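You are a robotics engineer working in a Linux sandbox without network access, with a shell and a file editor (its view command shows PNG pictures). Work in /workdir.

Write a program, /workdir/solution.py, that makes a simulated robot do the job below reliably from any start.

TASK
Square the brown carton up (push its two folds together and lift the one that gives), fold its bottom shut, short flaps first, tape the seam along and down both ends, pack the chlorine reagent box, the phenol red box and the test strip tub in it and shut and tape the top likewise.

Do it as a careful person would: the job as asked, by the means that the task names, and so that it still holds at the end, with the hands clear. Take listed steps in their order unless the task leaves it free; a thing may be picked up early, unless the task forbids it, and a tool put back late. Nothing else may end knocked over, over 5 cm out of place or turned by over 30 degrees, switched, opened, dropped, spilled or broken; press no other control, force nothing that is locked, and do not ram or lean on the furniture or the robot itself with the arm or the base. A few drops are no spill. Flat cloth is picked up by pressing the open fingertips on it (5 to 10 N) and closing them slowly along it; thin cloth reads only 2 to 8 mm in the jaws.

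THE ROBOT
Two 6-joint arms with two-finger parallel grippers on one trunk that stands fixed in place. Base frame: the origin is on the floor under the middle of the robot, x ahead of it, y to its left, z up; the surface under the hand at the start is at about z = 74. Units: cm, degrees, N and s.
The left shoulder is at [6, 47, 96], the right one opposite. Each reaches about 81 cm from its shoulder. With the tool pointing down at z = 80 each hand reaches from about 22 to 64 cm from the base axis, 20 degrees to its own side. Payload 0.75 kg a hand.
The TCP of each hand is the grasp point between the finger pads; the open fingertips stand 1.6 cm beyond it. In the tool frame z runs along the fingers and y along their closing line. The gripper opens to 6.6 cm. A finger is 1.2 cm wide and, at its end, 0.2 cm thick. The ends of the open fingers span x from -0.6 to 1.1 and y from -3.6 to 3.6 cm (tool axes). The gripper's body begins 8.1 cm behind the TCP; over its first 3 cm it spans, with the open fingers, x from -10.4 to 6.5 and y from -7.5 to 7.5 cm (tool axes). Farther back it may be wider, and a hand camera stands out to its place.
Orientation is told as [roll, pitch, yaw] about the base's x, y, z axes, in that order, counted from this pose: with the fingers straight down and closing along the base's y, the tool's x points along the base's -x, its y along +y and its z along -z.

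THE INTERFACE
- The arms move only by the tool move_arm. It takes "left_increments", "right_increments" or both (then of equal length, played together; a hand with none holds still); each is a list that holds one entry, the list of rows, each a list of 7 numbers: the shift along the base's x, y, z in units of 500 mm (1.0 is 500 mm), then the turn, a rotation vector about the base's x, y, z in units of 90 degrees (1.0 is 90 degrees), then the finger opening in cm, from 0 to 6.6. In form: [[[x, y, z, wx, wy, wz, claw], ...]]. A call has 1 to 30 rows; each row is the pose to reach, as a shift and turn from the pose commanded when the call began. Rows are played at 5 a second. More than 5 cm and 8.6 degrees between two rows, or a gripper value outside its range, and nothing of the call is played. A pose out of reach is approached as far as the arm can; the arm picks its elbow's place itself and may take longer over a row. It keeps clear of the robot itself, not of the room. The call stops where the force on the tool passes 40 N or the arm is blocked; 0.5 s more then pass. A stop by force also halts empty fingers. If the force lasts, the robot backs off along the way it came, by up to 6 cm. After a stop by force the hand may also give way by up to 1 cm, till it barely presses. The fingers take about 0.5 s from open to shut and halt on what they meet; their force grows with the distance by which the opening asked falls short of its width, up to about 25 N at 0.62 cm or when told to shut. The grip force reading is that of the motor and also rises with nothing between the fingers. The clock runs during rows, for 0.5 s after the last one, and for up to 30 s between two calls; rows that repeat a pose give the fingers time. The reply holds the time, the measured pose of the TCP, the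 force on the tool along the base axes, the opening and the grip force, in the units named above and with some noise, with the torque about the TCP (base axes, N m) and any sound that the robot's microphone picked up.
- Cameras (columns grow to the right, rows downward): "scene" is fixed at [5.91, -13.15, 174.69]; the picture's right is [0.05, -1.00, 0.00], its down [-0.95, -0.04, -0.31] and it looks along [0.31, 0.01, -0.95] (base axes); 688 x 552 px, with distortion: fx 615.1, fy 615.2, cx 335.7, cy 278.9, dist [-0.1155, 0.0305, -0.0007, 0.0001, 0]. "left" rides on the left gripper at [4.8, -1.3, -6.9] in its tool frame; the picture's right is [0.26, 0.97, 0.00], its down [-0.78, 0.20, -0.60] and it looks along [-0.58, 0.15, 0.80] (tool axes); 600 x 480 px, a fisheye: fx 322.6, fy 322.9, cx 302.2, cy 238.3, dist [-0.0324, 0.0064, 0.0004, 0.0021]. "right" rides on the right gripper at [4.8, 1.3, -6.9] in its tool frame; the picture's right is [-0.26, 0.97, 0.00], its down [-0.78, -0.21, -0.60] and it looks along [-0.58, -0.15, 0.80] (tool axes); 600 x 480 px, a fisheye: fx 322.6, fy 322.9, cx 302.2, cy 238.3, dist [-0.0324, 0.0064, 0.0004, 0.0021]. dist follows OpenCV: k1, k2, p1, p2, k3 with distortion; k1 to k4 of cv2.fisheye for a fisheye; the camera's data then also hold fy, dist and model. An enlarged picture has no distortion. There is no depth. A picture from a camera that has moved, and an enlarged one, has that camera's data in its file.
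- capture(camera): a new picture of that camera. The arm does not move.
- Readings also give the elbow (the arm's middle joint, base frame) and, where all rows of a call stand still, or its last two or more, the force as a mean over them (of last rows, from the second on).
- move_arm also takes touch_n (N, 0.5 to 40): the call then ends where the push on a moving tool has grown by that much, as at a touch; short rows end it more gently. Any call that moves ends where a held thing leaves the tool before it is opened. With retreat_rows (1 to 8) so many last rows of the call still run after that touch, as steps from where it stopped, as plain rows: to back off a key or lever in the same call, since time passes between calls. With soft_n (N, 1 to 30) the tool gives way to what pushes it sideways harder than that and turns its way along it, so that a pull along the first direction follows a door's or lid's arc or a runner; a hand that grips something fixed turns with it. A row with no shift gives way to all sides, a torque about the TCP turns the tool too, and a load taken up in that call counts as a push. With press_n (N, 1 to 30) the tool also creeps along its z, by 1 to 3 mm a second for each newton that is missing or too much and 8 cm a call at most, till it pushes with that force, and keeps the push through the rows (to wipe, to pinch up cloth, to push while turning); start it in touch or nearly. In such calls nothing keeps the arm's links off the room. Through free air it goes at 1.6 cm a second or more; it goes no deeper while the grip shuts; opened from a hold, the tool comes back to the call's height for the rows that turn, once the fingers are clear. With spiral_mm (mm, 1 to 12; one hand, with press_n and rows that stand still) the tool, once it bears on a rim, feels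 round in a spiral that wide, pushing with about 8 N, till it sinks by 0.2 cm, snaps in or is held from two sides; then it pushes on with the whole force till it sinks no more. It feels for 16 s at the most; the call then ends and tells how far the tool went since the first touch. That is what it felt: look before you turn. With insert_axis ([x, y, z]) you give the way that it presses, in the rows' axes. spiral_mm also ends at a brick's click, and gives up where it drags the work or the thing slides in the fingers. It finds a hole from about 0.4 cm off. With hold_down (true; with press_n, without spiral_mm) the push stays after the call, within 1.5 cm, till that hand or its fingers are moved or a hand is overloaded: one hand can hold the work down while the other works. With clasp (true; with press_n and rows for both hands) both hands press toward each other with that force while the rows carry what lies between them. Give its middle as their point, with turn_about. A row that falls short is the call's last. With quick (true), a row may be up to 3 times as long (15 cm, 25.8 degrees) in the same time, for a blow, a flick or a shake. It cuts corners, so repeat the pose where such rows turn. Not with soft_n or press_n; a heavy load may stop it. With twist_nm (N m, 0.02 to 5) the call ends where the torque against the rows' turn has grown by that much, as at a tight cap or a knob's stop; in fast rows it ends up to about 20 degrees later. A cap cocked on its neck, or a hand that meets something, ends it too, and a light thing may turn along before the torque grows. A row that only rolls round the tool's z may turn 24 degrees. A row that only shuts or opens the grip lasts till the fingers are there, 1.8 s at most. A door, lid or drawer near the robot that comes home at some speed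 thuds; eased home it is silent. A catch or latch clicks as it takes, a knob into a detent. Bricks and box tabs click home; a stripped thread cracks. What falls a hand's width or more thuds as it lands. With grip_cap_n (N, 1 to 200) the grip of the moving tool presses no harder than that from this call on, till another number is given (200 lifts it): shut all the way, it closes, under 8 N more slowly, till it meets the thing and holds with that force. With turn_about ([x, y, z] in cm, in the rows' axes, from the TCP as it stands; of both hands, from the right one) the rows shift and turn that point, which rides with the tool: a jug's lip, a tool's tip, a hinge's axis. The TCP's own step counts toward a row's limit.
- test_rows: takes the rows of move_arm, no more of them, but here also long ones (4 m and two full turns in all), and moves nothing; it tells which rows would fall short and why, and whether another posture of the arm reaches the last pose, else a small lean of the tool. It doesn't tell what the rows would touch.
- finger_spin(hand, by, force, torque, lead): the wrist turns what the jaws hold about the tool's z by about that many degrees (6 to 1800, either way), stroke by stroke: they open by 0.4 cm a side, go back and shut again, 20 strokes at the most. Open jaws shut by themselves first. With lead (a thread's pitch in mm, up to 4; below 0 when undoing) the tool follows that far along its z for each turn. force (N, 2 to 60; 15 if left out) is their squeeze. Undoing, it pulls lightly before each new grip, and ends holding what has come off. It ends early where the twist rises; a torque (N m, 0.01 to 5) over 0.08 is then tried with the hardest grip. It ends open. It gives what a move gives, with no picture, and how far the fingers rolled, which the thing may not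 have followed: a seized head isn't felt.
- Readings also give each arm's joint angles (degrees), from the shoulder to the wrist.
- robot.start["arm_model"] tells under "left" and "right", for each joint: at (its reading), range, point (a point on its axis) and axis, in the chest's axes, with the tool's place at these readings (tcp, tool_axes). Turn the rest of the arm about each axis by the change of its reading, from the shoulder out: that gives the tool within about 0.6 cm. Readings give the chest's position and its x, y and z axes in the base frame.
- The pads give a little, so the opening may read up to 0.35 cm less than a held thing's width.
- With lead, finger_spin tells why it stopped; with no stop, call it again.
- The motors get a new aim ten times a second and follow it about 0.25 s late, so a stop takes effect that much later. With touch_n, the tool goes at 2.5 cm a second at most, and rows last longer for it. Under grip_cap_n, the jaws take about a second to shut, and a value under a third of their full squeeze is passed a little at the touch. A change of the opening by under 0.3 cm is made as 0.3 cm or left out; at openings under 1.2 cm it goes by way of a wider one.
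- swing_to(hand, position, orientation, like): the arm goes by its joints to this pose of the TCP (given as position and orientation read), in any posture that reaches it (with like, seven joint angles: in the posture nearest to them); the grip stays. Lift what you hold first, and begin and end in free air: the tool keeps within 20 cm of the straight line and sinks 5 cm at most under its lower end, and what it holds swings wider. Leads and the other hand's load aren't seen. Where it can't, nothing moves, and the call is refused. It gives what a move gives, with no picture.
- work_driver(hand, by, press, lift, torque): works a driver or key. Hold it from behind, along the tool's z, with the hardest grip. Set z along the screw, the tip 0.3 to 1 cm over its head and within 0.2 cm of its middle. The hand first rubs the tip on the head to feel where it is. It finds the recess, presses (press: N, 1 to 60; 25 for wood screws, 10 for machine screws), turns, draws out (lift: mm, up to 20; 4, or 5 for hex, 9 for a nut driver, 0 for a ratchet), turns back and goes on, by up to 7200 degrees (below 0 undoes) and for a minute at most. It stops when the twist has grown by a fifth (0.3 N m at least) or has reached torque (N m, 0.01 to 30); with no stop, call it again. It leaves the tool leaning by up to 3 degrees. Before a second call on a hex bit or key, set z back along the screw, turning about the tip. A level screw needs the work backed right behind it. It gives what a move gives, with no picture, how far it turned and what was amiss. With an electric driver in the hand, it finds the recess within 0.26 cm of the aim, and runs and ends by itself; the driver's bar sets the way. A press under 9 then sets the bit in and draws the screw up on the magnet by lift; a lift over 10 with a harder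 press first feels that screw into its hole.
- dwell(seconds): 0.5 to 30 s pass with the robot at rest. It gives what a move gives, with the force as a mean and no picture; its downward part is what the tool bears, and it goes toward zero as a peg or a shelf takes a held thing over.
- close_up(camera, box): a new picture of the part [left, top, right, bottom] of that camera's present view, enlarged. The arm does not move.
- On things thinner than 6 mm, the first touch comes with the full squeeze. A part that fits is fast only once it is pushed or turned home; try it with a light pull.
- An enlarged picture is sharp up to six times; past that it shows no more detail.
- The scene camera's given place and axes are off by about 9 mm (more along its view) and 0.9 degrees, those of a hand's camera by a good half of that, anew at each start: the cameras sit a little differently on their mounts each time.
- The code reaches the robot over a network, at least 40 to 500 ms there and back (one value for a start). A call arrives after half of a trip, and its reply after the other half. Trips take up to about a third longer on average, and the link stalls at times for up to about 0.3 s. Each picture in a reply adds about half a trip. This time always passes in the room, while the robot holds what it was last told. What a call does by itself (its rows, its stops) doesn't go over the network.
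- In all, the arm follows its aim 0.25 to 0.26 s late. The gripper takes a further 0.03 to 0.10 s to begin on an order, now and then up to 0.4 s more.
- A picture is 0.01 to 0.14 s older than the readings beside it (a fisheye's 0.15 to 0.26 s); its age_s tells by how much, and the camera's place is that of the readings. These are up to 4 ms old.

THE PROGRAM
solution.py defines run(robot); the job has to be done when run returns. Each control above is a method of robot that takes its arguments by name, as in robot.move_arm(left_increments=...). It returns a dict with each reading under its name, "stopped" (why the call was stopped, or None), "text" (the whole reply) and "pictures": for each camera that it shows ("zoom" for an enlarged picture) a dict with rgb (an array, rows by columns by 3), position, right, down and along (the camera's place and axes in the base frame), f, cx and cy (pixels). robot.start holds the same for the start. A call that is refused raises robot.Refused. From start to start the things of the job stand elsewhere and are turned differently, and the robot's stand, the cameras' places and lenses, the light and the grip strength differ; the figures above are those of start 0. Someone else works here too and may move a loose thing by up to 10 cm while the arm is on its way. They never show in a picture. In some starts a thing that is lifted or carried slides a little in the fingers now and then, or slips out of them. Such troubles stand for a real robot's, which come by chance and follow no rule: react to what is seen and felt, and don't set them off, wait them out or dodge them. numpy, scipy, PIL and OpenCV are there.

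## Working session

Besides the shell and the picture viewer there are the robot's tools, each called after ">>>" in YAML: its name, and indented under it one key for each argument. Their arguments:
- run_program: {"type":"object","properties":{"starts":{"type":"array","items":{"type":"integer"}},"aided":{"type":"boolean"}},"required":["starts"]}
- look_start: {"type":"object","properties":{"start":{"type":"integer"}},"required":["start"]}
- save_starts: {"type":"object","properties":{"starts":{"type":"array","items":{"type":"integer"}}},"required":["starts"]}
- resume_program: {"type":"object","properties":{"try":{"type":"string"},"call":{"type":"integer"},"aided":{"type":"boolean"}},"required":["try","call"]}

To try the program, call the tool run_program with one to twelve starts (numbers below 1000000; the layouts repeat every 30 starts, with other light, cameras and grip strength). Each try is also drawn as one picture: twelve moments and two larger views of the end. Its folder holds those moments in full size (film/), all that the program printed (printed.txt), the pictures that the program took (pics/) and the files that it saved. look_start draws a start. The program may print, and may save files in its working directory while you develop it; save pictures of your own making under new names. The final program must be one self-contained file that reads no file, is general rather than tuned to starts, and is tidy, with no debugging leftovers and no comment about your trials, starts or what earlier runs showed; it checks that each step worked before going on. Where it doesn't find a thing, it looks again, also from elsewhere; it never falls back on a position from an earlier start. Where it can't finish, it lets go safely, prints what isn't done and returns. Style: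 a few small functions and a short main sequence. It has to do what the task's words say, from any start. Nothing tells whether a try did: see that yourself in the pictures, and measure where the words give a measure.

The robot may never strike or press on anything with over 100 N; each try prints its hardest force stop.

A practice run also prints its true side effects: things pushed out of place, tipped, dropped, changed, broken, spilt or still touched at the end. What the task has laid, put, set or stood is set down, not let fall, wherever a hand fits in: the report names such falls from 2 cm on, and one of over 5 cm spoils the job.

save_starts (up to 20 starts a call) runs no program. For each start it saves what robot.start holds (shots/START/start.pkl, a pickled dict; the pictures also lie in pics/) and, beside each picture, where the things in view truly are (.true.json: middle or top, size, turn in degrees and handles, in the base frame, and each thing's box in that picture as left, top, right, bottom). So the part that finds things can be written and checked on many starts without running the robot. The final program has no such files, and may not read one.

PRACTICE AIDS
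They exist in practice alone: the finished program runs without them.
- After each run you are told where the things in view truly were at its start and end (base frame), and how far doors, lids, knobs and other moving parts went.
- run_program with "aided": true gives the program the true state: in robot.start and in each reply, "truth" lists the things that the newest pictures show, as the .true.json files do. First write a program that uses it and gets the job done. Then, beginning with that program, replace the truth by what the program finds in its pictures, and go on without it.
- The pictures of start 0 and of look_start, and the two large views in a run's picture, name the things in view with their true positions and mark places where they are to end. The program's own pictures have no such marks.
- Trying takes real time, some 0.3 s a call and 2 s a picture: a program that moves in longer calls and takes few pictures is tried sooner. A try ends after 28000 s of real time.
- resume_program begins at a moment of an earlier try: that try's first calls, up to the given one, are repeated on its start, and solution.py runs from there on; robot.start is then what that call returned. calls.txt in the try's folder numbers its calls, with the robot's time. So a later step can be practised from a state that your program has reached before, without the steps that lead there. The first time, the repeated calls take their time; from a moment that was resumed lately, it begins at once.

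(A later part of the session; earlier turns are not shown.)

```bash
cd /workdir; cat see.py
```

```text
# ---------------------------------------------------------------- pictures

CARD, MAGENTA, ORANGE, TEAL, BLUE = (37, 0.075), (-12, 0.08), (33, 0.09), (185, 0.09), (-144, 0.09)  # hue, strength
CORNERS = np.array(list(product((0, 1), repeat=3)), float)
EDGES = np.array([[i, j] for i in range(8) for j in range(i) if np.abs(CORNERS[i] - CORNERS[j]).sum() == 1])
GRID = np.stack(np.meshgrid(np.arange(14, 72, 0.5), np.arange(-85, 50, 0.5), TABLE), -1)[:, :, 0]

# shape(x) gives a thing's blocks for x = (x, y, yaw, ...); the last `blanks` of them hide its tints.
Model = namedtuple("Model", "shape tints blanks")


def sample(image, pixels):
    """The image's values at an array of pixels (rows x columns x 2)."""
    pixels = pixels.astype(np.float32)
    return cv2.remap(image, pixels[..., 0], pixels[..., 1], cv2.INTER_LINEAR, borderMode=cv2.BORDER_CONSTANT)


def edge_points(blocks):
    ends = blocks[:, EDGES]
    return ends[:, :, :1] + (ends[:, :, 1:] - ends[:, :, :1]) * np.linspace(0, 1, 13)[:, None]


def silhouette(model, pixels, size):
    mask = np.zeros(size, np.uint8)
    for i, one in enumerate(pixels):
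        hull = cv2.convexHull((np.clip(one.reshape(-1, 2), -3000, 3000) * 16).astype(np.int32))
        cv2.fillConvexPoly(mask, hull, 255 * (i < len(pixels) - model.blanks), shift=4)
    return mask


class View:
    """A picture of a hand's camera, and where that sat."""

    def __init__(self, picture, arm):
        self.lens, self.arm, self.q = picture, arm, arm.q
        p, R = arm.forward(self.q)
        self.at = R.T @ (picture["position"] - p)
        self.axes = R.T @ np.column_stack([picture["right"], picture["down"], picture["along"]])
        self.colours = self.balanced(cv2.GaussianBlur(picture["rgb"].astype(np.float32), (0, 0), 0.8))
        self.chroma = self.colours / (self.colours.sum(-1, keepdims=True) + 0.2) @ np.column_stack(
            [unit([2, -1, -1]), unit([0, 1, -1])]).astype(np.float32)
        dark = (self.colours.max(-1) < np.clip(0.5 - 3 * norm(self.chroma), 0.21, 0.33)).astype(np.uint8)
        self.hidden = cv2.dilate(cv2.erode(dark, np.ones((9, 9))), np.ones((15, 15))) > 0
        self.scores = {}

    @property
    def pose(self):
        errors = self.arm.errors
        return within(self.arm.pose_at(self.q), self.at + errors[:3], turn(errors[3:6]) @ self.axes)

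    def project(self, points):
        (p, R), lens, k = self.pose, self.lens, self.lens["dist"]
        x, y, z = np.moveaxis((points - p) @ R, -1, 0)
        r = np.hypot(x, y) + 1e-9
        t = np.minimum(np.arctan2(r, z), 1.5)
        t = t * (1 + k[0] * t ** 2 + k[1] * t ** 4 + k[2] * t ** 6 + k[3] * t ** 8)
        return np.stack([lens["f"] * x / r * t + lens["cx"], lens["fy"] * y / r * t + lens["cy"]], -1)

    def shows(self, pixels):
        return ((pixels >= 3) & (pixels < vec(*self.lens["rgb"].shape[1::-1]) - 4)).all(-1)

    def balanced(self, rgb):
        """Colours as shares of those of the bare table."""
        pixels = self.project(GRID[40:226, 14:88])
        seen = sample(rgb, pixels)[self.shows(pixels)]
        seen = seen[seen.max(1) < 250]
        if len(seen) < 20:
            seen = rgb.reshape(-1, 3)
        self.arm.whites.append(np.median(seen[seen.min(1) >= 0.6 * np.percentile(seen.min(1), 90)], axis=0))
        return rgb / np.median(self.arm.whites[:15], axis=0).astype(np.float32)

    def score(self, tints):
        """Above 0 where the picture has one of these tints, and not a number on the dark robot."""
        if tints not in self.scores:
            parts = [(self.chroma @ vec(cos(hue), sin(hue)) - strength, self.chroma @ vec(-sin(hue), cos(hue)))
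                     for hue, strength in tints]
            score = np.max([along - 2 * np.maximum(np.abs(across) - 0.03, 0) for along, across in parts], axis=0)
            score = cv2.morphologyEx(score.astype(np.float32), cv2.MORPH_CLOSE, np.ones((3, 3)))
            self.scores[tints] = np.where(self.hidden, np.nan, score).astype(np.float32)
        return self.scores[tints]

    def ignore(self, thing):
        """Treat the part of the picture that a thing takes up as hidden."""
        mask = silhouette(thing.model, self.project(edge_points(thing.model.shape(thing.x))), self.hidden.shape)
        self.hidden, self.scores = self.hidden | (cv2.dilate(mask, np.ones((13, 13))) > 0), {}

    def agreement(self, model, points):
        """The tinted area in a silhouette, less the rest of it and what is tinted around it, in square cm."""
        pixels = self.project(points)
        scale = self.lens["f"] / norm(points[0, 0, 0] - self.pose[0])
        margin = int(scale) + 1
        low = np.maximum(pixels.min((0, 1, 2)).astype(int) - margin, 0)
        high = np.maximum(pixels.max((0, 1, 2)).astype(int) + margin, 0)
        tinted = np.sign(self.score(model.tints)[low[1]:high[1], low[0]:high[0]])
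        if not tinted.size:
            return 0
        mask = silhouette(model, pixels - low, tinted.shape)
        around = cv2.dilate(mask, np.ones((2 * margin, 2 * margin))) > mask
        return (np.nansum(tinted[mask > 0]) - np.sum(tinted[around] > 0)) / scale ** 2

    def match(self, model, points, reach):
        """Of the outline's points: index, normal, way along it to the tint's border, and weight."""
        pixels = self.project(points)
        mask, along = silhouette(model, pixels, self.hidden.shape), np.gradient(pixels, axis=2)
        along[:, :, [0, -1]] = 0
        along, pixels = along.reshape(-1, 2), pixels.reshape(-1, 2)
        normals = along[:, ::-1] * (1, -1) / (norm(along)[:, None] + 1e-9)
        sides = sample(mask, pixels[:, None] + normals[:, None] * vec(-1.5, 1.5)[:, None]) / 255
        normals *= np.sign(sides[:, :1] - sides[:, 1:])
        slack = np.hypot(0.7, 30 / norm(points - self.pose[0]).reshape(-1, 1))  # pixels a step: more from near
        steps = np.arange(-reach - 2.5, reach + 3)
        lines = pixels[:, None] + (normals * slack)[:, None] * steps[:, None]
        profile = np.where(self.shows(lines), sample(self.score(model.tints), lines), np.nan)
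        seen = (np.ptp(sides, axis=1) > 0.8) & np.isfinite(profile[:, reach + 1:reach + 5]).all(1)
        profile, steps = np.clip(profile[seen], -0.12, 0.15), steps[2:-3] + 0.5
        drop = np.nan_to_num(profile[:, :-3] - profile[:, 3:])
        before, here, after = drop[:, :-2], drop[:, 1:-1], drop[:, 2:]
        border = (here > np.maximum(before, after)) & (here > 0.04) & (profile[:, :-5] > 0)
        ways = np.where(border, steps + (after - before) / np.maximum(4 * here - 2 * (before + after), 1e-6), 1e3)
        way = ways[np.arange(len(ways)), (border * here / (1 + (steps / reach) ** 2)).argmax(1)]
        return np.flatnonzero(seen), (normals / slack)[seen], way, np.minimum(norm(along / slack)[seen] / 5, 1)


def fit(views, model, guess, spread, reaches=(12, 8, 5, 3, 3)):
    """The x near the guess whose outline suits the views best, and the share of it that they bear out."""
    x = np.array(guess, float)
    for reach in reaches:
        points = edge_points(model.shape(x))
        matches = [view.match(model, points, reach) for view in views]

        def outline(x):
            points = edge_points(model.shape(x)).reshape(-1, 3)
            return np.concatenate([(view.project(points[index]) * normals).sum(1)
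                                   for view, (index, normals, *_) in zip(views, matches)])

        here = outline(x)
        slopes = np.column_stack([(outline(x + step) - here) * 100 for step in np.diag(spread) / 100])
        ways, worth = (np.concatenate([match[k] for match in matches]) for k in (2, 3))
        step = np.zeros(len(x))
        for _ in range(6):
            weighted = slopes.T * worth / (1 + ((slopes @ step - ways) / (reach / 3)) ** 2) ** 2 / reach ** 2 * 4
            step = np.linalg.solve(weighted @ slopes + np.eye(len(x)), weighted @ ways - (x - guess) / spread)
        x = x + step * spread
    return x, worth @ (np.abs(ways) < 2.5) / (worth.sum() + 5)


def climb(views, model, x, steps):
    """Go by ever finer steps to the best agreement. Gives it and its x."""
    def agreement(x):
        points = edge_points(model.shape(x))[:, :, ::4]
        return sum(view.agreement(model, points) for view in views)

    best, moves = agreement(x), np.diag(steps)
    for scale in (1, 0.5, 0.25):
        for _ in range(10):
            last = best
            for move in np.vstack([moves, -moves]) * scale:
                value = agreement(x + move)
                if value > best:
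                    x, best = x + move, value
            if best == last:
                break
    return best, x


def patches(view, tints, height, area):
    """The middles of the tinted patches at this height over the table that have about this area."""
    pixels = view.project(GRID + Z * height)
    tinted = (sample(view.score(tints), pixels) > 0) & view.shows(pixels)
    _, _, stats, middles = cv2.connectedComponentsWithStats(tinted.astype(np.uint8))
    sizes = stats[1:, cv2.CC_STAT_AREA] / 4 / area
    return [GRID[0, 0, :2] + middles[1 + i] / 2 for i in np.argsort(np.abs(np.log(sizes)))[:6] if 0.25 < sizes[i] < 5]


# ---------------------------------------------------------------- shapes

LENGTH, WIDTH, FLAP, CARD_THICKNESS = 22.35, 15.35, 7.5, 0.35  # of the carton, between the middles of its walls


def block(origin, a, b, c):
    """The corners of a block, from one of them and its three edges."""
    return origin + CORNERS @ np.array([a, b, c])


def box(low, high):
    return block(vec(*low), *np.diag(vec(*high) - low))


def drum(x, y, radius, low, high):
    """An upright cylinder, as blocks that cross."""
    bar = box((-radius, -radius * 0.2, low), (radius, radius * 0.2, high))
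    return [point((vec(x, y, 0), rot(Z, angle)), bar) for angle in np.arange(0, 180, 22.5)]


def rigid(blocks, *tints, blanks=0):
    return Model(lambda x: point(on_table(*x[:3]), blocks), tints, blanks)


def lying_shape(x):
    """The carton on its front wall, its bottom towards -x and its end walls raised by the angle x[3]."""
    rise = vec(0, -cos(x[3]), sin(x[3])) * 15.17
    left, right = vec(0, 11.13, 0.175), vec(0, -10.95 - 0.2 * sin(x[3]), 0.175)
    lift, blocks = Z * CARD_THICKNESS * cos(x[3]), []
    for start, way, hinge in ((left, right - left, 5.1), (left + lift, rise, 4.75),
                              (left + lift + rise, right - left, 5.1), (right, rise, 4.75)):
        across, inset = np.cross(unit(way), X) * CARD_THICKNESS, unit(way) * 0.4
        blocks.append(block(start - across / 2 - X * 5.05, X * 10.1, way, across))
        blocks += [block(start - across / 2 + end * hinge + inset, end * (FLAP + 0.05), way - 2 * inset, across)
                   for end in (X, -X)]
    return point(on_table(*x[:3]), blocks)


def standing(hinge):
    """The carton upright, its seam along y; x[3:] are the angles of its corners, short flaps and long flaps."""
    def shape(x):
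        blocks = [box((-7.75, -11.25, hinge - 10.1), (7.75, 11.25, hinge)), box((-7.8, -10.7, 0), (7.8, 10.7, hinge)),
                  box((-7.2, -11.3, 0.4), (7.2, 11.3, hinge))]
        for out, angle in zip((Y, -Y, X, -X), x[4:]):
            short, along = abs(out[1]), np.cross(Z, out)
            half, span = (LENGTH / 2, WIDTH / 2 - 0.4) if short else (WIDTH / 2, LENGTH / 2 - 0.4)
            way, across = Z * cos(angle) - out * sin(angle), (out * cos(angle) + Z * sin(angle)) * CARD_THICKNESS
            start = out * half + Z * (hinge - 0.4 * short) - along * span - across / 2
            blocks.append(block(start, way * FLAP, along * 2 * span, across))
        return point(on_table(*x[:3]), blocks @ np.array([(sin(x[3]), -cos(x[3]), 0), Y, Z]))
    return Model(shape, (CARD,), 0)


def packet(length, width, height, tint):
    """A box whose top is white but for a stripe."""
    return rigid([box((-length / 2, -width / 2, 0), (length / 2, width / 2, height)),
                  box((-length / 2, -width / 2, height), (length / 2, 0.08 * width, height))], tint, blanks=1)


class Thing:
    """Something on the table: x is where it was last seen, and spread how far off that may be."""

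    proof = 0.6  # the share of its outline that the pictures must bear out

    def __init__(self, name, model, middle, area, yaws, angles=()):
        self.name, self.model, self.middle, self.area, self.yaws = name, model, vec(*middle), area, yaws
        self.x, self.spread = vec(0, 0, 0, *angles), vec(1.5, 1.5, 8, *[12] * len(angles))

    @property
    def pose(self):
        return on_table(*self.x[:3])

    def at(self, local, axes):
        return within(self.pose, local, axes)

    def clears(self, place, room):
        """Whether it keeps out of the rectangle that reaches so far to either side of a place."""
        outline = self.model.shape(self.x)[..., :2].reshape(-1, 2)
        return ((outline.min(0) > place + room) | (outline.max(0) < place - room)).any()

    def stayed(self, views):
        x, support = fit(views, self.model, self.x, np.r_[self.spread[:3], np.ones(len(self.x) - 3)])
        return support > 0.35 and norm(x[:2] - self.x[:2]) < 1.4

    def guesses(self, views):
        """The poses all over the table that agree best with the views, the best first."""
        places = [place for view in views for place in patches(view, self.model.tints, self.middle[2], self.area)]
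        starts = [vec(*(place - (rot(Z, yaw) @ self.middle)[:2]), yaw, *self.x[3:])
                  for place, yaw in product(places, self.x[2] + vec(*self.yaws))]
        peaks = [climb(views, self.model, x, self.spread) for x in [self.x, *starts]]
        return [x for _, x in sorted(peaks, key=lambda peak: -peak[0])[:3]]

    def find(self, views):
        """Look for it where it was, then all over the table. Gives how far it has moved."""
        fits = [fit(views, self.model, self.x, self.spread) if views else (self.x, 0)]
        if views and fits[0][1] < 0.68:
            fits += [fit(views, self.model, guess, self.spread) for guess in self.guesses(views)]
        x, support = max(fits, key=lambda result: result[1])
        if support < self.proof:
            raise Trouble(f"the {self.name} is not to be seen")
        moved, self.x = norm(x[:2] - self.x[:2]), x
        return moved


class Carton(Thing):
    """The carton. While it lies, it has no hinge height."""

    def __init__(self):
        super().__init__("carton", Model(lying_shape, (CARD,), 0), (0, -7.5, 1), 900, (-30, 0, 30), [2])
        self.hinge, self.filled = None, 0

    def stands(self, x, y, yaw, hinge):
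        """Take it to stand here, with the hinges of its upright flaps at this height over the table."""
        super().__init__("carton", standing(hinge), (0, 0, hinge), 700, (-30, 0, 30), [88, 0, 0, 0, 0])
        self.x[:3], self.hinge = (x, y, yaw), hinge

    def facing(self, local, axes):
        """A pose from the middle of its hinges' plane, with y towards its left wall."""
        return within(raised(on_table(*self.x[:2], wrap(self.x[2], 90)), self.hinge), local, axes)


class Item(Thing):
    """Something to pack. Without a length it is round."""

    proof, squeeze = 0.45, 10

    def __init__(self, name, tint, width, height, length=None):
        self.round, self.width, self.height, self.length = not length, width, height, length or width
        if self.round:
            super().__init__(name, rigid(drum(0, 0, width / 2, 0, height), tint), (0, 0, height / 2), 28, [0])
        else:
            model = packet(length, width, height, tint)
            super().__init__(name, model, (0, 0.5, height - 0.5), 0.6 * length * width, range(0, 360, 30))

    def stowed(self):
        return min(norm(self.x[:2] - slot) for slot in SLOTS) < 2 and (self.round or abs(wrap(self.x[2], 180)) < 15)


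def contents():
    return [Item("chlorine reagent box", MAGENTA, 4.8, 3.4, 9.5), Item("phenol red box", ORANGE, 4.4, 3.0, 7.5),
            Item("test strip tub", TEAL, 4.85, 4.5)]


class Gun(Thing):
    """The tape gun. It lies on its plate, its nose towards x."""

    width, squeeze = 2.2, 200
    home = None  # the pose that it has to be brought back to

    def __init__(self):
        handle, hub = box((-14.7, -2.75, 1.45), (-1.95, -0.75, 4.25)), drum(3.97, 0.9, 3.5, 5.35, 5.45)
        super().__init__("tape gun", rigid([handle, *hub], BLUE), (3.97, 0.9, 5.4), 40, (-30, 0, 30))
```

```bash
cd /workdir; sed -n 1,360p job.py
```

```text
# ---------------------------------------------------------------- common moves

WORK = vec(40, -2, 84)
SHUT_TIP, LOWER_TIP = vec(0.2, 0, 1.6), vec(0.2, -3.4, 1.6)
BODY = box((-10.4, -7.5, -14), (6.5, 7.5, -8.1))  # of the gripper, in the tool's frame


def leaning(arm, angle):
    """The fingers down, closing along y and leaning towards the other arm."""
    return rot(X, -arm.side * angle) @ DOWN


def fits(arm, pose):
    """Whether the TCP can take this pose with the gripper clear of the table and of the robot's base."""
    x, _, z = point(pose, BODY).T
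    return arm.reaches(pose) and z.min() > TABLE + 2 and ((x > 19.5) | (z > 84.2)).all()


def aimed(arm, target, axes, distance):
    """The pose from which a hand's camera sees a target clear of the fingers."""
    sight = axes @ unit([-0.25, 0.08 * arm.side, 1])
    return target - sight * distance - axes @ vec(4.8, -1.3 * arm.side, -6.9), axes


def set_hand(arm, opening, tip=ZERO):
    arm.grip, arm.tip = opening, tip


def rise(rig, *arms, height=103):
    """Take the hands straight up, as far as they reach."""
    routes = {}
    for arm in arms:
        poses = [raised(arm.aim, lift) for lift in np.arange(0, height - arm.aim[0][2], 1)]
        routes[arm] = [arm.aim, *filter(arm.reaches, poses)][-1:]
    rig.move(routes, push=dict.fromkeys(arms, ZERO))


def withdraw(rig, *arms):
    """Take empty hands up and to the places from where they watch the work."""
    rise(rig, *arms)
    for arm in arms:
        set_hand(arm, OPEN)
    rig.swing({arm: aimed(arm, WORK, leaning(arm, 48), 46) for arm in arms}, hold=2)
    for arm in arms:
        arm.resync()


def watch(rig, thing):
    withdraw(rig, *rig.arms)
    thing.find(rig.look(*rig.arms))


def hover(rig, thing, goals, height):
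    """Bring the tips over their goals, make sure that the thing is still there, and lower them nearly."""
    rig.swing({arm: raised(goal, height) for arm, goal in goals.items()}, hold=2)
    if not thing.stayed(rig.look(*rig.free)):
        raise Trouble(f"the {thing.name} was moved")
    rig.move({arm: [raised(goal, 1.5)] for arm, goal in goals.items()}, hold=1)
    rig.settle(*goals)


def survey(rig, arm, place, leans, known=(), distance=38):
    """Pictures of a place on the table with the hand leaning forward and inward, the known things left out."""
    views = []
    for forward, inward in leans:
        pose = aimed(arm, vec(*place, TABLE), rot(Y, -forward) @ leaning(arm, inward), distance)
        if fits(arm, pose):
            rig.swing({arm: pose}, hold=2)
            views += rig.look(arm)
    for view, other in product(views, known):
        view.ignore(other)
    return views


def search(rig, arm, thing, places, known=()):
    """Look for a thing from one place after another, and then at it from all sides."""
    leans = [(0, 25), (0, 55), (35, 10), (0, -5)]
    for lean, place in product(leans, [thing.x[:2]] * int(thing.x[:2].any()) + places):
        with suppress(Trouble):
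            thing.find(survey(rig, arm, place, [lean], known))
            return thing.find(survey(rig, arm, thing.x[:2], leans, known))
    raise Trouble(f"the {thing.name} is nowhere to be seen")


# ---------------------------------------------------------------- getting ready

ARM_ERRORS = vec(*[0.35] * 6, 0.6, 0.6, 0.6, 2, 2, 2, 0.5, 0.5, 0.5)
SIGHTS = [(0, 0, -110), (-20, 60, -110), (20, 60, -110), (35, 60, -110), (20, 30, -55), (-20, 60, -55),
          (0, 60, 55), (-20, 30, 55), (0, 0, 55), (-20, 60, 110), (20, 30, 110), (35, 30, 110)]
SLOTS = [vec(x, y) for y in (16, 26, 18, 24, 21) for x in (27, 54)]  # places that no work on the carton comes near
ITEM_AREA = [(42, 16), (34, 24), (50, 4), (50, 28), (34, 2)]


def park(rig, *arms):
    for arm in arms:
        set_hand(arm, OPEN)
    rig.swing({arm: (vec(30, 52 * arm.side, 104), leaning(arm, 20)) for arm in arms}, hold=2)


def calibrate(rig, carton):
    """Learn where the cameras and the joints' zeros truly are from pictures of the flat carton."""
    park(rig, *rig.arms)
    views = [view for y in (-30, -18, -6) for view in survey(rig, rig.right, (36, y), [(0, 25)], distance=46)]
    carton.x = carton.guesses(views)[0]
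    park(rig, rig.right)
    middle, views = point(carton.pose, carton.middle), []
    for arm in rig.arms:
        for forward, inward, roll in SIGHTS:
            axes = rot(Y, -forward) @ leaning(arm, inward) @ rot(Z, roll * arm.side)
            poses = [aimed(arm, middle, axes, distance) for distance in (30, 38, 46, 56)]
            for pose in [pose for pose in poses if pose[0][0] > 26 and pose[0][2] > 89 and fits(arm, pose)][:1]:
                rig.swing({arm: pose}, hold=2)
                views += rig.look(arm)
        park(rig, arm)

    def shape(x):
        rig.left.errors, rig.right.errors = np.split(x[3:], 2)
        return lying_shape([*x[:3], 2])

    for twist in (0, 20, -20, 40, -40):
        _, guess = climb(views, carton.model, vec(*carton.x[:2], carton.x[2] + twist, 2), vec(2, 2, 8, 0))
        x, support = fit(views, Model(shape, (CARD,), 0), np.r_[guess[:3], np.zeros(30)],
                         np.r_[5, 5, 8, ARM_ERRORS, ARM_ERRORS], (50, 40, 30, 30, 20, 20, 12, 12, 8, 5, 3, 3))
        shape(x if support > 0.7 else 0 * x)
        if support > 0.7:
            carton.x = vec(*x[:3], 2)
            return
    raise Trouble("the pictures of the carton do not agree")


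def pick(rig, arm, item, hold, feel=False):
    """Take an item in the hand; hold is the TCP's pose in the item's frame. Its height can be felt from the table."""
    set_hand(arm, OPEN)
    rig.swing({arm: backed(item.at(*hold), 12)}, hold=2)
    if item.find(rig.look(arm)) > 2:
        raise Trouble(f"the {item.name} was moved")
    rig.go(arm, backed(item.at(*hold), 5), hold=1)
    rig.settle(arm)
    rig.go(arm, item.at(*hold), speed=1.5, hold=1)
    if feel:
        rig.bear(arm, -Z * 3, 3)
        rig.shift(arm, Z * (hold[0][2] - SHUT_TIP[2]), push=ZERO, hold=1)
        rig.settle(arm)
    rig.clench(arm, 0, item.squeeze)
    check_held(arm, item)


def has(arm, item):
    return arm.grip == 0 and abs(arm.width - item.width) < 0.8


def check_held(arm, item):
    if not has(arm, item):
        raise Trouble(f"the {item.name} is not in the hand")


@contextmanager
def holding(rig, arm, item, hold):
    """Pick an item up for some work. Where that fails, put it back."""
    pick(rig, arm, item, hold)
    try:
        yield
    except Trouble:
        if has(arm, item):
            rise(rig, arm)
            rig.swing({arm: raised(item.at(*hold), 16)}, speed=3)
            put(rig, arm, item, hold, item.pose)
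        raise


def put(rig, arm, item, hold, place):
    """Lower the item in the hand onto its place and let go."""
    pose = within(place, *hold)
    rig.go(arm, raised(pose, 2), hold=1)
    rig.settle(arm)
    check_held(arm, item)
    rig.go(arm, pose, speed=1, hold=1)
    rig.clench(arm, min(OPEN, item.width + 1.6))
    item.x = vec(*place[0][:2], heading(place[1][:, 0]))


def ways_to_move(arm, item, spots, things):
    """The grips, most upright first, that take an item to one of the free spots, and its pose there."""
    outward, room = unit((item.pose[0] - arm.shoulder) * (1, 1, 0)), vec(item.length / 2 + 1, 4.6)
    free = [spot for spot in spots if all(thing.clears(spot, room) for thing in things if thing is not item)]
    if item.round:
        item.x[2] = heading(outward)
    yaws = arm.side * vec(-30, -60, -90) if item.round else (0, 180)
    for tilt, flip, spot, yaw in product(range(0, 56, 5), (0, 180), free, yaws):
        lean = rot(np.cross(outward, Z) @ item.pose[1], tilt)
        hold, place = (Z * (item.height - 0.4), lean @ rot(Z, flip) @ DOWN), on_table(*spot, yaw)
        ends = item.at(*hold), within(place, *hold)
        if abs(arm.solve(ends[1])[5]) < 120 and all(
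                fits(arm, pose) and arm.reaches(raised(pose, 6), backed(pose, 12)) for pose in ends):
            yield arm, item, hold, place


def clear_table(rig, carton, items):
    """Set the items aside, each in a slot and lengthwise. What the left hand cannot reach, the right one passes."""
    for item in items:
        search(rig, rig.left, item, ITEM_AREA, [carton])
    for _ in range(7):
        loose, things = [item for item in items if not item.stowed()], [carton, *items]
        if not loose:
            return
        ways = chain(*[ways_to_move(rig.left, item, SLOTS, things) for item in loose],
                     *[ways_to_move(rig.right, item, item.x[:2] + vec((-8, 8), (-3, 9), (-11, 3)), things)
                       for item in loose])
        for arm, item, hold, place in islice(ways, 1):
            park(rig, rig.left if arm is rig.right else rig.right)
            with holding(rig, arm, item, hold):
                rig.shift(arm, Z * 6)
                rig.swing({arm: raised(within(place, *hold), 6)}, speed=3)
                put(rig, arm, item, hold, place)
            set_hand(arm, OPEN)
            rig.go(arm, backed(arm.aim, 12), hold=2)
            item.find(rig.look(arm))
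    raise Trouble("the items cannot be set aside")


def drag(rig, carton):
    """Slide the flat carton to where both hands can work on it."""
    def finger(arm, pose, height=0.8):
        return within(pose, (0, 10 * arm.side - 4, height), leaning(arm, 15 + 15 * arm.side))

    goal = vec(44.2, -1, -2)
    for _ in range(6):
        watch(rig, carton)
        lack = goal - carton.x[:3]
        if (np.abs(lack) < (1.1, 2, 5)).all():
            return
        end = goal + np.clip(lack, (-0.3, -0.8, -4), (0.3, 0.8, 4))  # the fingers trail
        stations = on_table(end[0], min(carton.x[1], end[1]), end[2]), on_table(*end)
        arms = [arm for arm in rig.arms if arm.reaches(*[finger(arm, pose, 9) for pose in (carton.pose, *stations)])]
        for arm in arms:
            set_hand(arm, 0 if arm is rig.left else OPEN, SHUT_TIP)
        hover(rig, carton, {arm: finger(arm, carton.pose) for arm in arms}, 8)
        for arm in arms:
            rig.bear(arm, -Z * 6, 3)
        rig.move({arm: [finger(arm, pose, arm.aim[0][2] - TABLE) for pose in stations] for arm in arms},
                 speed=1.2, hold=2)
    raise Trouble("the carton does not slide into place")


# ---------------------------------------------------------------- squaring up

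def loosen(rig, carton):
    """Pin the lower layer and lift the right fold, so that the carton no longer lies dead flat."""
    left, right = rig.arms
    for arm in rig.arms:
        set_hand(arm, OPEN, LOWER_TIP)
    hover(rig, carton, {left: carton.at((-13.8, 4, 0), rot(Y, -35) @ rot(Z, -90) @ DOWN),
                        right: carton.at((-8.5, -28, 0), leaning(right, 42))}, 10)
    across, along, _ = carton.pose[1].T
    for arm in rig.arms:
        rig.bear(arm, -Z * 3, 3)
        rig.shift(arm, Z * (0.6 if arm is left else 0.2), push=ZERO, hold=1)
        rig.settle(arm)
    rig.shift(left, across * 2, speed=0.5, hold=1)
    rig.bear(left, -Z * 6, 2)
    rig.shift(right, along * 3.5, speed=0.7, hold=1)
    start, axes = right.aim
    arc = [(start + (along * (1 - cos(angle)) + Z * sin(angle)) * 15, axes) for angle in (0, 10, 20, 30)]
    rig.go(right, *arc, speed=1, hold=10)
    rig.go(right, *arc[::-1], (start - along * 4.5 + Z * 0.3, axes), speed=1.5)
    rig.shift(left, Z * 1.2 - across * 0.6, Z * 6 - across, push=ZERO)


def stop_left_fold(rig, carton, ready):
    """Set the left fingers against the left fold, and bring the right ones to the pose that is given."""
    set_hand(rig.left, 0, SHUT_TIP)
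    hover(rig, carton, {rig.left: carton.at((0, 11.9, 0), leaning(rig.left, 45)), rig.right: raised(ready, -1.5)}, 8)
    rig.bear(rig.left, -Z * 3, 3)


def clear_left_fold(rig, carton):
    rig.shift(rig.left, carton.pose[1] @ (0, 2, 3), carton.pose[1] @ (0, 12, 14), push=ZERO)


def push_folds(rig, carton):
    """Push the two folds together, and lift the right one as it gives."""
    def finger(angle, out=0):
        place = vec(0, -9.7 - out - 15.2 * cos(angle), max(0.9, 15.2 * sin(angle) - 1.2))
        return carton.at(place, DOWN)

    set_hand(rig.right, 0, SHUT_TIP)
    stop_left_fold(rig, carton, finger(carton.x[3], 3))
    rig.go(rig.right, *map(finger, np.linspace(carton.x[3], 80, 12)), speed=0.8, hold=1)
    rig.wait(4)
    rig.go(rig.right, *[finger(angle, out) for angle, out in ((70, 0.5), (55, 1.5), (45, 3), (45, 8))], speed=1.5)
    clear_left_fold(rig, carton)
    carton.x[3] = 45


def overbend(rig, carton, farthest):
    """Take the right fold between the fingers and lead it past square, for it springs back."""
    def corner(angle, radius):
        place = vec(0, -10.5 - radius * cos(angle), 0.35 + radius * sin(angle))
        return carton.at(place, leaning(right, 90 - max(42, angle / 2 + 5)))

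    right, first = rig.right, min(carton.x[3], 88)
    set_hand(right, 2.4)
    stop_left_fold(rig, carton, backed(corner(first, 15.6), 4))
    rig.go(right, *[corner(angle, 15.4) for angle in np.linspace(first, 88, 7)], corner(88, 15), speed=1)
    clear_left_fold(rig, carton)
    rig.go(right, *[corner(angle, 15.2) for angle in np.linspace(95, farthest, 6)], speed=1, hold=1)
    rig.wait(5)
    rig.go(right, *[corner(angle, 15.8) for angle in np.linspace(farthest, 85, 6)], speed=1.5)
    rig.go(right, backed(right.aim, 5))
    carton.x[3] = 88


def square(rig, carton):
    farthest = 128
    for _ in range(9):
        watch(rig, carton)
        if carton.x[3] > 86:
            return
        if carton.x[3] < 5.5:
            drag(rig, carton)
            loosen(rig, carton)
        elif carton.x[3] < 28:
            push_folds(rig, carton)
        else:
            overbend(rig, carton, farthest)
            farthest = min(farthest + 5, 135)
    raise Trouble("the carton does not stay square")


# ---------------------------------------------------------------- turning the carton

ON_FLAPS, ON_BOTTOM = 17.7, 10.5  # the heights of the upper hinges
ACROSS, ALONG, TURNED = vec(39, 0, 0), vec(36.5, -7, 80), vec(37, -2, -90)  # the places where it is worked on


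def roll(rig, carton, half, force, start, end):
    """Clasp the carton between the fingertips of both hands, lift it, roll it about y and set it down.

    start and end hold the point between the hands, the yaw, the roll and the tilt of the fingers.
    The tilt is small, for else the fingers' slippery shells touch the carton and not their pads.
    """
    def hand(arm, x, y, z, yaw, angle, tilt, out=0):
        axes = rot(Y, angle) @ np.column_stack([-Z, X * arm.side, -Y * arm.side]) @ rot(Y, tilt)
        return within((vec(x, y, z), rot(Z, yaw)), Y * arm.side * (half + out), axes)

    def check_clasp():
        if (rig.right.error - rig.left.error)[1] > force / 7:
            raise Trouble("the carton is not between the hands")

    for arm in rig.arms:
        set_hand(arm, 0, SHUT_TIP)
    rig.swing({arm: raised(hand(arm, *start, 9), 10) for arm in rig.arms})
    hover(rig, carton, {arm: hand(arm, *start, 9) for arm in rig.arms}, 1.5)
    rig.both(hand, [(*start, 3), (*start, 0.8)], speed=1.5)
    rig.both(hand, [start], push={arm: -Y * arm.side * force for arm in rig.arms}, hold=2)
    check_clasp()
    aloft = np.linspace(start, end, 13)
    aloft[:, 2] = TABLE + 19.5
```

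```bash
cd /workdir; sed -n 360,700p job.py; cat main.py
```

```text
    aloft[:, 2] = TABLE + 19.5
    rig.both(hand, aloft[:1], speed=0.8)
    check_clasp()
    rig.both(hand, aloft[1:], speed=1.5)
    check_clasp()
    rig.both(hand, [end], speed=0.8, hold=2)
    rig.both(hand, [(*end, 1)], push=dict.fromkeys(rig.arms, ZERO))
    rig.both(hand, [(*end, 5)], speed=1.5)


def stand(rig, carton):
    """Stand the lying carton on its top flaps."""
    watch(rig, carton)
    if not carton.hinge:
        middle = point(carton.pose, (-3.6, 0.1 - 7.85 * cos(carton.x[3]), 7.85))
        roll(rig, carton, 11.35, 5, (*middle, carton.x[2], 0, 8), (*ACROSS[:2], TABLE + 16.1, 0, 90, 0))
        carton.stands(*ACROSS, ON_FLAPS)


def turn_over(rig, carton):
    """Stand the carton on its taped bottom."""
    watch(rig, carton)
    start = (*carton.x[:2], TABLE + 11.4, wrap(carton.x[2], 90), 180, -5)
    roll(rig, carton, 7.85, 8, start, (*TURNED[:2], TABLE + 6.7, 0, 0, 8))
    carton.stands(*TURNED, ON_BOTTOM)


def swivel(rig, carton, goal):
    """Take the carton by a long flap and bring it round to the goal."""
    for _ in range(4):
        watch(rig, carton)
        if (np.abs(carton.x[:3] - goal) < (1.2, 1.5, 4)).all():
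            return
        arm = rig.left if carton.x[2] + goal[2] < -10 else rig.right
        hold = vec(-WIDTH / 2, 0, carton.hinge + FLAP - 1.7), leaning(arm, 12) @ rot(Z, -90 * arm.side)
        set_hand(arm, 5)
        hover(rig, carton, {arm: carton.at(*hold)}, 5.5)
        rig.go(arm, carton.at(*hold), speed=1.5)
        rig.clench(arm, 0, 15)
        way = [within(on_table(*x), *hold) for x in np.linspace(carton.x[:3], goal, 7)]
        rig.go(arm, *[raised(pose, 0.6) for pose in way], way[-1], speed=1.5, hold=2)
        rig.clench(arm, 5)
        carton.x[:3] = goal
    raise Trouble("the carton does not turn into place")


# ---------------------------------------------------------------- folding

def true_up(rig, carton):
    """Push the sharp corners of the standing carton together, for a skewed one jams its flaps."""
    def finger(arm, out):
        across = arm.side * np.sign(carton.x[3] - 90) * 5.5
        return carton.facing((across, arm.side * (11.2 + out), -2), leaning(arm, 55))

    for _ in range(4):
        if abs(carton.x[3] - 90) < 5:
            return
        for arm in rig.arms:
            set_hand(arm, 0, SHUT_TIP)
        hover(rig, carton, {arm: finger(arm, 4.5) for arm in rig.arms}, 10)
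        rig.both(finger, [(3,), (0,)], speed=0.5, hold=2)
        rig.both(finger, [(4.5,)])
        watch(rig, carton)
    raise Trouble("the carton does not stay square")


def fold_short_flaps(rig, carton):
    """Bend both short flaps far down into the carton and hold them there, so that they come to rest level."""
    def finger(arm, inward, height):
        axes = leaning(arm, 5) @ rot(Z, -45 * arm.side)
        return carton.facing((0, arm.side * (LENGTH / 2 - inward), height - 0.4), axes)

    for _ in range(3):
        swivel(rig, carton, ACROSS)
        if min(carton.x[4:6]) > 55:
            return
        true_up(rig, carton)
        for arm in rig.arms:
            set_hand(arm, 0, SHUT_TIP)
        hover(rig, carton, {arm: finger(arm, -2.5, 4) for arm in rig.arms}, 10)
        arc = [(4 * sin(angle), 4 * cos(angle)) for angle in range(-30, 121, 15)]
        rig.both(finger, [*arc, (2.6, -3.8), (2.2, -4.4)], speed=1, hold=1)
        rig.wait(25)
        rig.both(finger, [(3.5, -3), (3, 4), (0, 10)], speed=1.5)
        carton.x[4:6] = 88
    raise Trouble("the short flaps do not stay down")


def fold_long_flaps(rig, carton):
    """Bend the long flaps down one after the other, each against the other hand, and hold them there."""
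    def finger(arm, *places):
        inward, height = places[arm is rig.left]
        return carton.facing((0, arm.side * (7.85 - inward), 0.2 + height), leaning(arm, 45))

    arc = [(0.3, 4.6), (1.5, 4.5), (3, 4.3), (4.3, 3.8), (5, 2.8), (5, 1.5), (4.7, 0.2)]
    brace = [0.3, 1, 1.7, 2, 1.7, 1, 0.3]
    swivel(rig, carton, ALONG)
    for _ in range(3):
        if min(carton.x[6:]) > 30:
            return
        for arm in rig.arms:
            set_hand(arm, OPEN, vec(0.2, -3.3 * arm.side, 1.6))
        start = (-2.5, 4.6), (-2.5, 3)
        hover(rig, carton, {arm: finger(arm, *start) for arm in rig.arms}, 10)
        rig.both(finger, [start, *[(place, (more, 3)) for place, more in zip(arc, brace)],
                          *[((4.7 + more, 0.2), place) for place, more in zip(arc, brace)]], speed=0.7, hold=1)
        rig.wait(25)
        rig.both(finger, [(place, place) for place in ((3.5, 2), (2, 5), (-4, 9))], speed=1.5)
        carton.x[6:] = 48
        watch(rig, carton)
    raise Trouble("the long flaps do not stay down")


# ---------------------------------------------------------------- taping

GUN_AREA = [(40, -52), (46, -62), (34, -42)]
GRASP, ROLLER = vec(-4.9, -1.75, 2.2), vec(13.75, -4.65, 3)  # in the gun's frame
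UPRIGHT = np.column_stack([-Z, X, -Y])  # the gun's axes at work
CARRY = vec(32, -50, 99), DOWN
# The gun pivots between the pads. The hand's pitch to it when the handle rests on the camera, and at work:
RESTING, WORKING = 36.5, -15
CREEP = 3.3  # how far that pitch changes when the roller is pressed on the far wall
HOLDING = 17  # the force with which the left hand holds the carton down
ROLLER_TIP = (ROLLER - GRASP) @ rot(Y, -WORKING) @ DOWN


def roller(carton, place, lean, pitch=WORKING):
    """The pose of the right hand's tip that puts the gun's roller at this place of the carton."""
    axes = rot(Y, -pitch) @ DOWN
    return within(carton.facing(place, rot(Y, -lean) @ UPRIGHT), GRASP - ROLLER + axes @ ROLLER_TIP, axes)


def take_gun(rig, gun):
    arm = rig.right
    search(rig, arm, gun, GUN_AREA)
    pick(rig, arm, gun, (GRASP + X * 0.7, DOWN), feel=True)
    gun.home = gun.home or gun.pose
    arm.load, arm.load_at = Z * 4.4, vec(-6.5, 2.5, 1)


def return_gun(rig, gun):
    """Lay the gun down where it was taken. Its nose comes down first."""
    def over(ahead, height):
        return within(gun.home, GRASP + (ahead, 0, height), DOWN)

    arm = rig.right
    rise(rig, *rig.arms, height=98)
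    arm.tip = ZERO
    rig.swing({arm: CARRY}, speed=2.5)
    rig.go(arm, over(0, 17), over(3.5, 12), speed=1.5)
    rig.go(arm, over(1.5, 7), speed=0.8)
    arm.load = ZERO
    rig.go(arm, over(0, 1.5), over(0, 0), speed=0.8, hold=2)
    check_held(arm, gun)
    rig.clench(arm, OPEN)
    gun.x, gun.home = vec(*gun.home[0][:2], heading(gun.home[1][:, 0])), None
    rig.go(arm, backed(arm.aim, 12), hold=2)


def hold_shut(rig, carton):
    """Press the long flaps down at the near end, a finger of the left hand on each."""
    def fingers(height):
        return carton.facing((-8, 0, height), rot(Y, -20) @ rot(Z, 180) @ DOWN)

    arm = rig.left
    set_hand(arm, OPEN, SHUT_TIP)
    hover(rig, carton, {arm: fingers(5)}, 3)
    for arm.grip, height in ((OPEN, 4), (5.6, 3), (4.8, 1.8), (4.8, 0.8)):
        rig.go(arm, fingers(height), speed=0.6)
    rig.bear(arm, -Z * HOLDING, 3)
    carton.x[6:] = 90


def set_gun(rig, carton):
    """With the gun's plate against the carton's side, turn the hand to its working pitch."""
    arm = rig.right
    set_hand(arm, 0, ROLLER_TIP)
    rig.swing({arm: roller(carton, (1, -20, 0), 5, RESTING)}, speed=2.5)
    rig.go(arm, roller(carton, (1, -12, -2), 5, RESTING), speed=2, hold=1)
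    rig.settle(arm)
    rig.clench(arm, 0, 10)
    rig.go(arm, *[roller(carton, (1, -10.8, -2), 5, pitch) for pitch in np.linspace(RESTING, WORKING - CREEP, 7)],
           speed=1.2, hold=2)
    rig.clench(arm, 0)
    arm.tip = rot(Y, -CREEP) @ ROLLER_TIP
    rig.go(arm, roller(carton, (3, -13, -2), 5), roller(carton, (14.5, -13, -3), 9),
           roller(carton, (14.5, 0, -5), 9), speed=1.5, hold=1)
    rig.settle(arm)


def tape_end(rig, carton, end, start, finish):
    """Roll tape over the far (1) or the near (-1) end wall; start and finish are the roller's height and lean."""
    def wall(off, height, lean):
        return roller(carton, (end * (12.7 + off), 0, height), lean)

    (left, right), out = rig.arms, carton.facing(ZERO, np.eye(3))[1][:, 0] * end
    for force in (6.5, 7.5, 8.5):
        rips, depth = rig.rips, force * (0.28 if end > 0 else 0.1)  # the gun gives in the fingers
        rig.go(right, wall(1, *start), speed=1, hold=1)
        rig.move({right: [wall(-depth, *start)], left: [left.aim]},
                 push={right: -out * force, left: out * 3 - Z * HOLDING}, speed=0.5, hold=2)
        rig.go(right, wall(-depth, *finish), speed=0.4, hold=1)
        rig.move({right: [wall(0.3, *finish)], left: [left.aim]}, push={right: ZERO, left: -Z * HOLDING}, speed=0.5)
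        right.tip = rot(Y, CREEP * (end > 0)) @ right.tip
        if rig.rips > rips:
            return
    raise Trouble("the tape does not stick to the end wall")


def tape_seam(rig, carton):
    """Roll the tape on along the seam, the left hand making way. Gives the roller's height there."""
    def seam(along, height, lean=11):
        return roller(carton, (along, 0, height), lean)

    def finger(*place):
        return carton.facing(place, leaning(left, 45) @ rot(Z, 135))

    (left, right), rips = rig.arms, rig.rips
    rig.go(right, seam(12.8, 2.6, 9), seam(11.6, 3.7), seam(9.2, 3.7), speed=0.6, hold=1)
    rig.bear(right, -Z * 8, 4)
    top = right.aim[0][2] - TABLE - carton.hinge
    rig.go(right, seam(1, top), speed=0.4, hold=1)
    rig.go(left, raised(left.aim, 3), finger(-8, 12, 5), push=ZERO)
    rig.go(right, seam(-10.8, top), speed=0.4, hold=1)
    if rig.rips < rips + 5:
        raise Trouble("the tape does not stick to the seam")
    left.grip = 0
    rig.go(left, finger(5, 12, 5), finger(5, 3.5, 3), finger(5, 3.5, 1), speed=2)
    rig.bear(left, -Z * HOLDING, 3)
    rig.go(right, seam(-11, top + 0.6), push=ZERO, speed=0.5)
    rig.go(right, seam(-11.5, top + 0.8, 50), seam(-13.3, top, 55), speed=1.2)
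    return top


def lay_strip(rig, carton, gun):
    """Lay one strip up the far end, along the seam and down the near end."""
    left, right = rig.arms
    rig.go(right, gun.at(GRASP + (3.5, 0, 11), DOWN), raised(right.aim, 17), CARRY, speed=1.5)
    hold_shut(rig, carton)
    check_held(right, gun)
    set_gun(rig, carton)
    check_held(right, gun)
    tape_end(rig, carton, 1, (-5, -2), (0, 5))
    top = tape_seam(rig, carton)
    tape_end(rig, carton, -1, (top - 3.7, 57), (top - 6.6, 57))
    rig.go(right, roller(carton, (-14.5, 0, 0), 50), roller(carton, (-14.5, 0, 4), 45),
           roller(carton, (-8, -18, 6), 15), speed=2)
    rig.shift(left, Z * 4, Y * 10 + Z * 3, push=ZERO)


def tape(rig, carton, gun):
    watch(rig, carton)
    take_gun(rig, gun)
    try:
        lay_strip(rig, carton, gun)
    finally:
        if has(rig.right, gun):
            return_gun(rig, gun)
        rig.right.load = ZERO
    if gun.home:
        raise Trouble("the tape gun is not back in its place")
    watch(rig, carton)
    if min(carton.x[6:]) < 80:
        raise Trouble("the tape does not hold the flaps down")


# ---------------------------------------------------------------- packing

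FLOOR = 0.75  # of the carton, over the table
SLANT = rot(Y, -26) @ DOWN  # at this lean the gripper fits between the long flaps


def filled(rig, carton):
    """Look into the carton. Gives the area, in square cm, that is not bare card."""
    arm = rig.left
    rig.swing({arm: aimed(arm, vec(*carton.x[:2] - (1, 0), TABLE + 4), rot(Y, 10) @ leaning(arm, 12), 27)}, hold=2)
    view, = rig.look(arm)
    inside = np.stack(np.meshgrid(np.arange(-7, 7, 0.5), np.arange(-10.5, 10.5, 0.5), 4), -1)[:, :, 0]
    return np.sum(sample(view.score((CARD,)), view.project(point(carton.pose, inside))) < -0.02) / 4


def lower_in(rig, carton, item, stations):
    """Lower the item in the hand into the carton at the first of these places along it, and go on to the others.

    The gripper is nearly as long as the carton, so the item in the hand has to shove another to the end.
    """
    def inside(along, height, across=2.5):
        return carton.facing((along, -across, FLOOR + height - carton.hinge), rot(Z, -90) @ SLANT)

    arm = rig.left
    rig.shift(arm, Z * 20)
    rig.swing({arm: inside(0, 22.5, 3.3)}, speed=3, hold=1)
    check_held(arm, item)
    rig.settle(arm)
    rig.go(arm, inside(0, 9.5, 3.3), inside(stations[0], 8.5), speed=1.5, hold=1)
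    rig.settle(arm)
    rig.go(arm, *[inside(along, 5) for along in stations], inside(stations[-1], max(item.height + 0.3, 3.7)),
           speed=0.8, hold=2)
    rig.clench(arm, item.width + 1)
    rig.go(arm, inside(stations[-1], 7), inside(0, 9.5, 3.3), inside(0, 21, 3.3), speed=2)


def pack(rig, carton, items, stations):
    """Pack the first of these items."""
    item = items[0]
    for _ in range(3):
        swivel(rig, carton, TURNED)
        area = filled(rig, carton)
        if area > carton.filled + 8:
            carton.filled = area
            return
        clear_table(rig, carton, items)
        item.x[2] *= not item.round
        grip = vec(max(0, item.length / 2 - 3.2), 0, item.height)
        holds = [(rot(Z, flip) @ grip, rot(Z, flip) @ SLANT) for flip in (0, 180)]
        with holding(rig, rig.left, item, min(holds, key=lambda hold: abs(backed(item.at(*hold), 10)[0][0] - 41))):
            lower_in(rig, carton, item, stations)
    raise Trouble(f"the {item.name} is not in the carton")


def work(rig, carton, items, gun):
    return [("find the carton", calibrate, carton),
            ("set the items aside", clear_table, carton, items),
            ("slide the carton into place", drag, carton),
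            ("square the carton up", square, carton),
            ("stand the carton bottom up", stand, carton),
            ("fold the short bottom flaps", fold_short_flaps, carton),
            ("fold the long bottom flaps", fold_long_flaps, carton),
            ("tape the bottom", tape, carton, gun),
            ("turn the carton over", turn_over, carton),
            ("pack the chlorine reagent box", pack, carton, items, [-3]),
            ("pack the phenol red box", pack, carton, items[1:], [3, -3.4, 3.3]),
            ("pack the test strip tub", pack, carton, items[2:], [-2.4, -1.9]),
            ("fold the short top flaps", fold_short_flaps, carton),
            ("fold the long top flaps", fold_long_flaps, carton),
            ("tape the top", tape, carton, gun)]


def recover(rig):
    """Let go and get clear."""
    for arm in rig.arms:
        with suppress(Trouble):
            rig.clench(arm, OPEN)
            rig.go(arm, backed(arm.aim, 2.5), push=ZERO)
    with suppress(Trouble):
        withdraw(rig, *rig.arms)


def attempt(rig, step, *things):
    """Do a step, and begin it anew where it fails."""
    for remaining in (3, 2, 1, 0):
        try:
            return step(rig, *things)
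        except Trouble:
            recover(rig)
            if not remaining:
                raise


def run(robot):
    rig = Rig(robot)
    steps = work(rig, Carton(), contents(), Gun())
    for i, (_, step, *things) in enumerate(steps):
        try:
            attempt(rig, step, *things)
        except (Trouble, robot.Refused) as trouble:
            print(f"Stopped, because {trouble}. Not done:", "; ".join(name for name, *_ in steps[i:]))
            return
```

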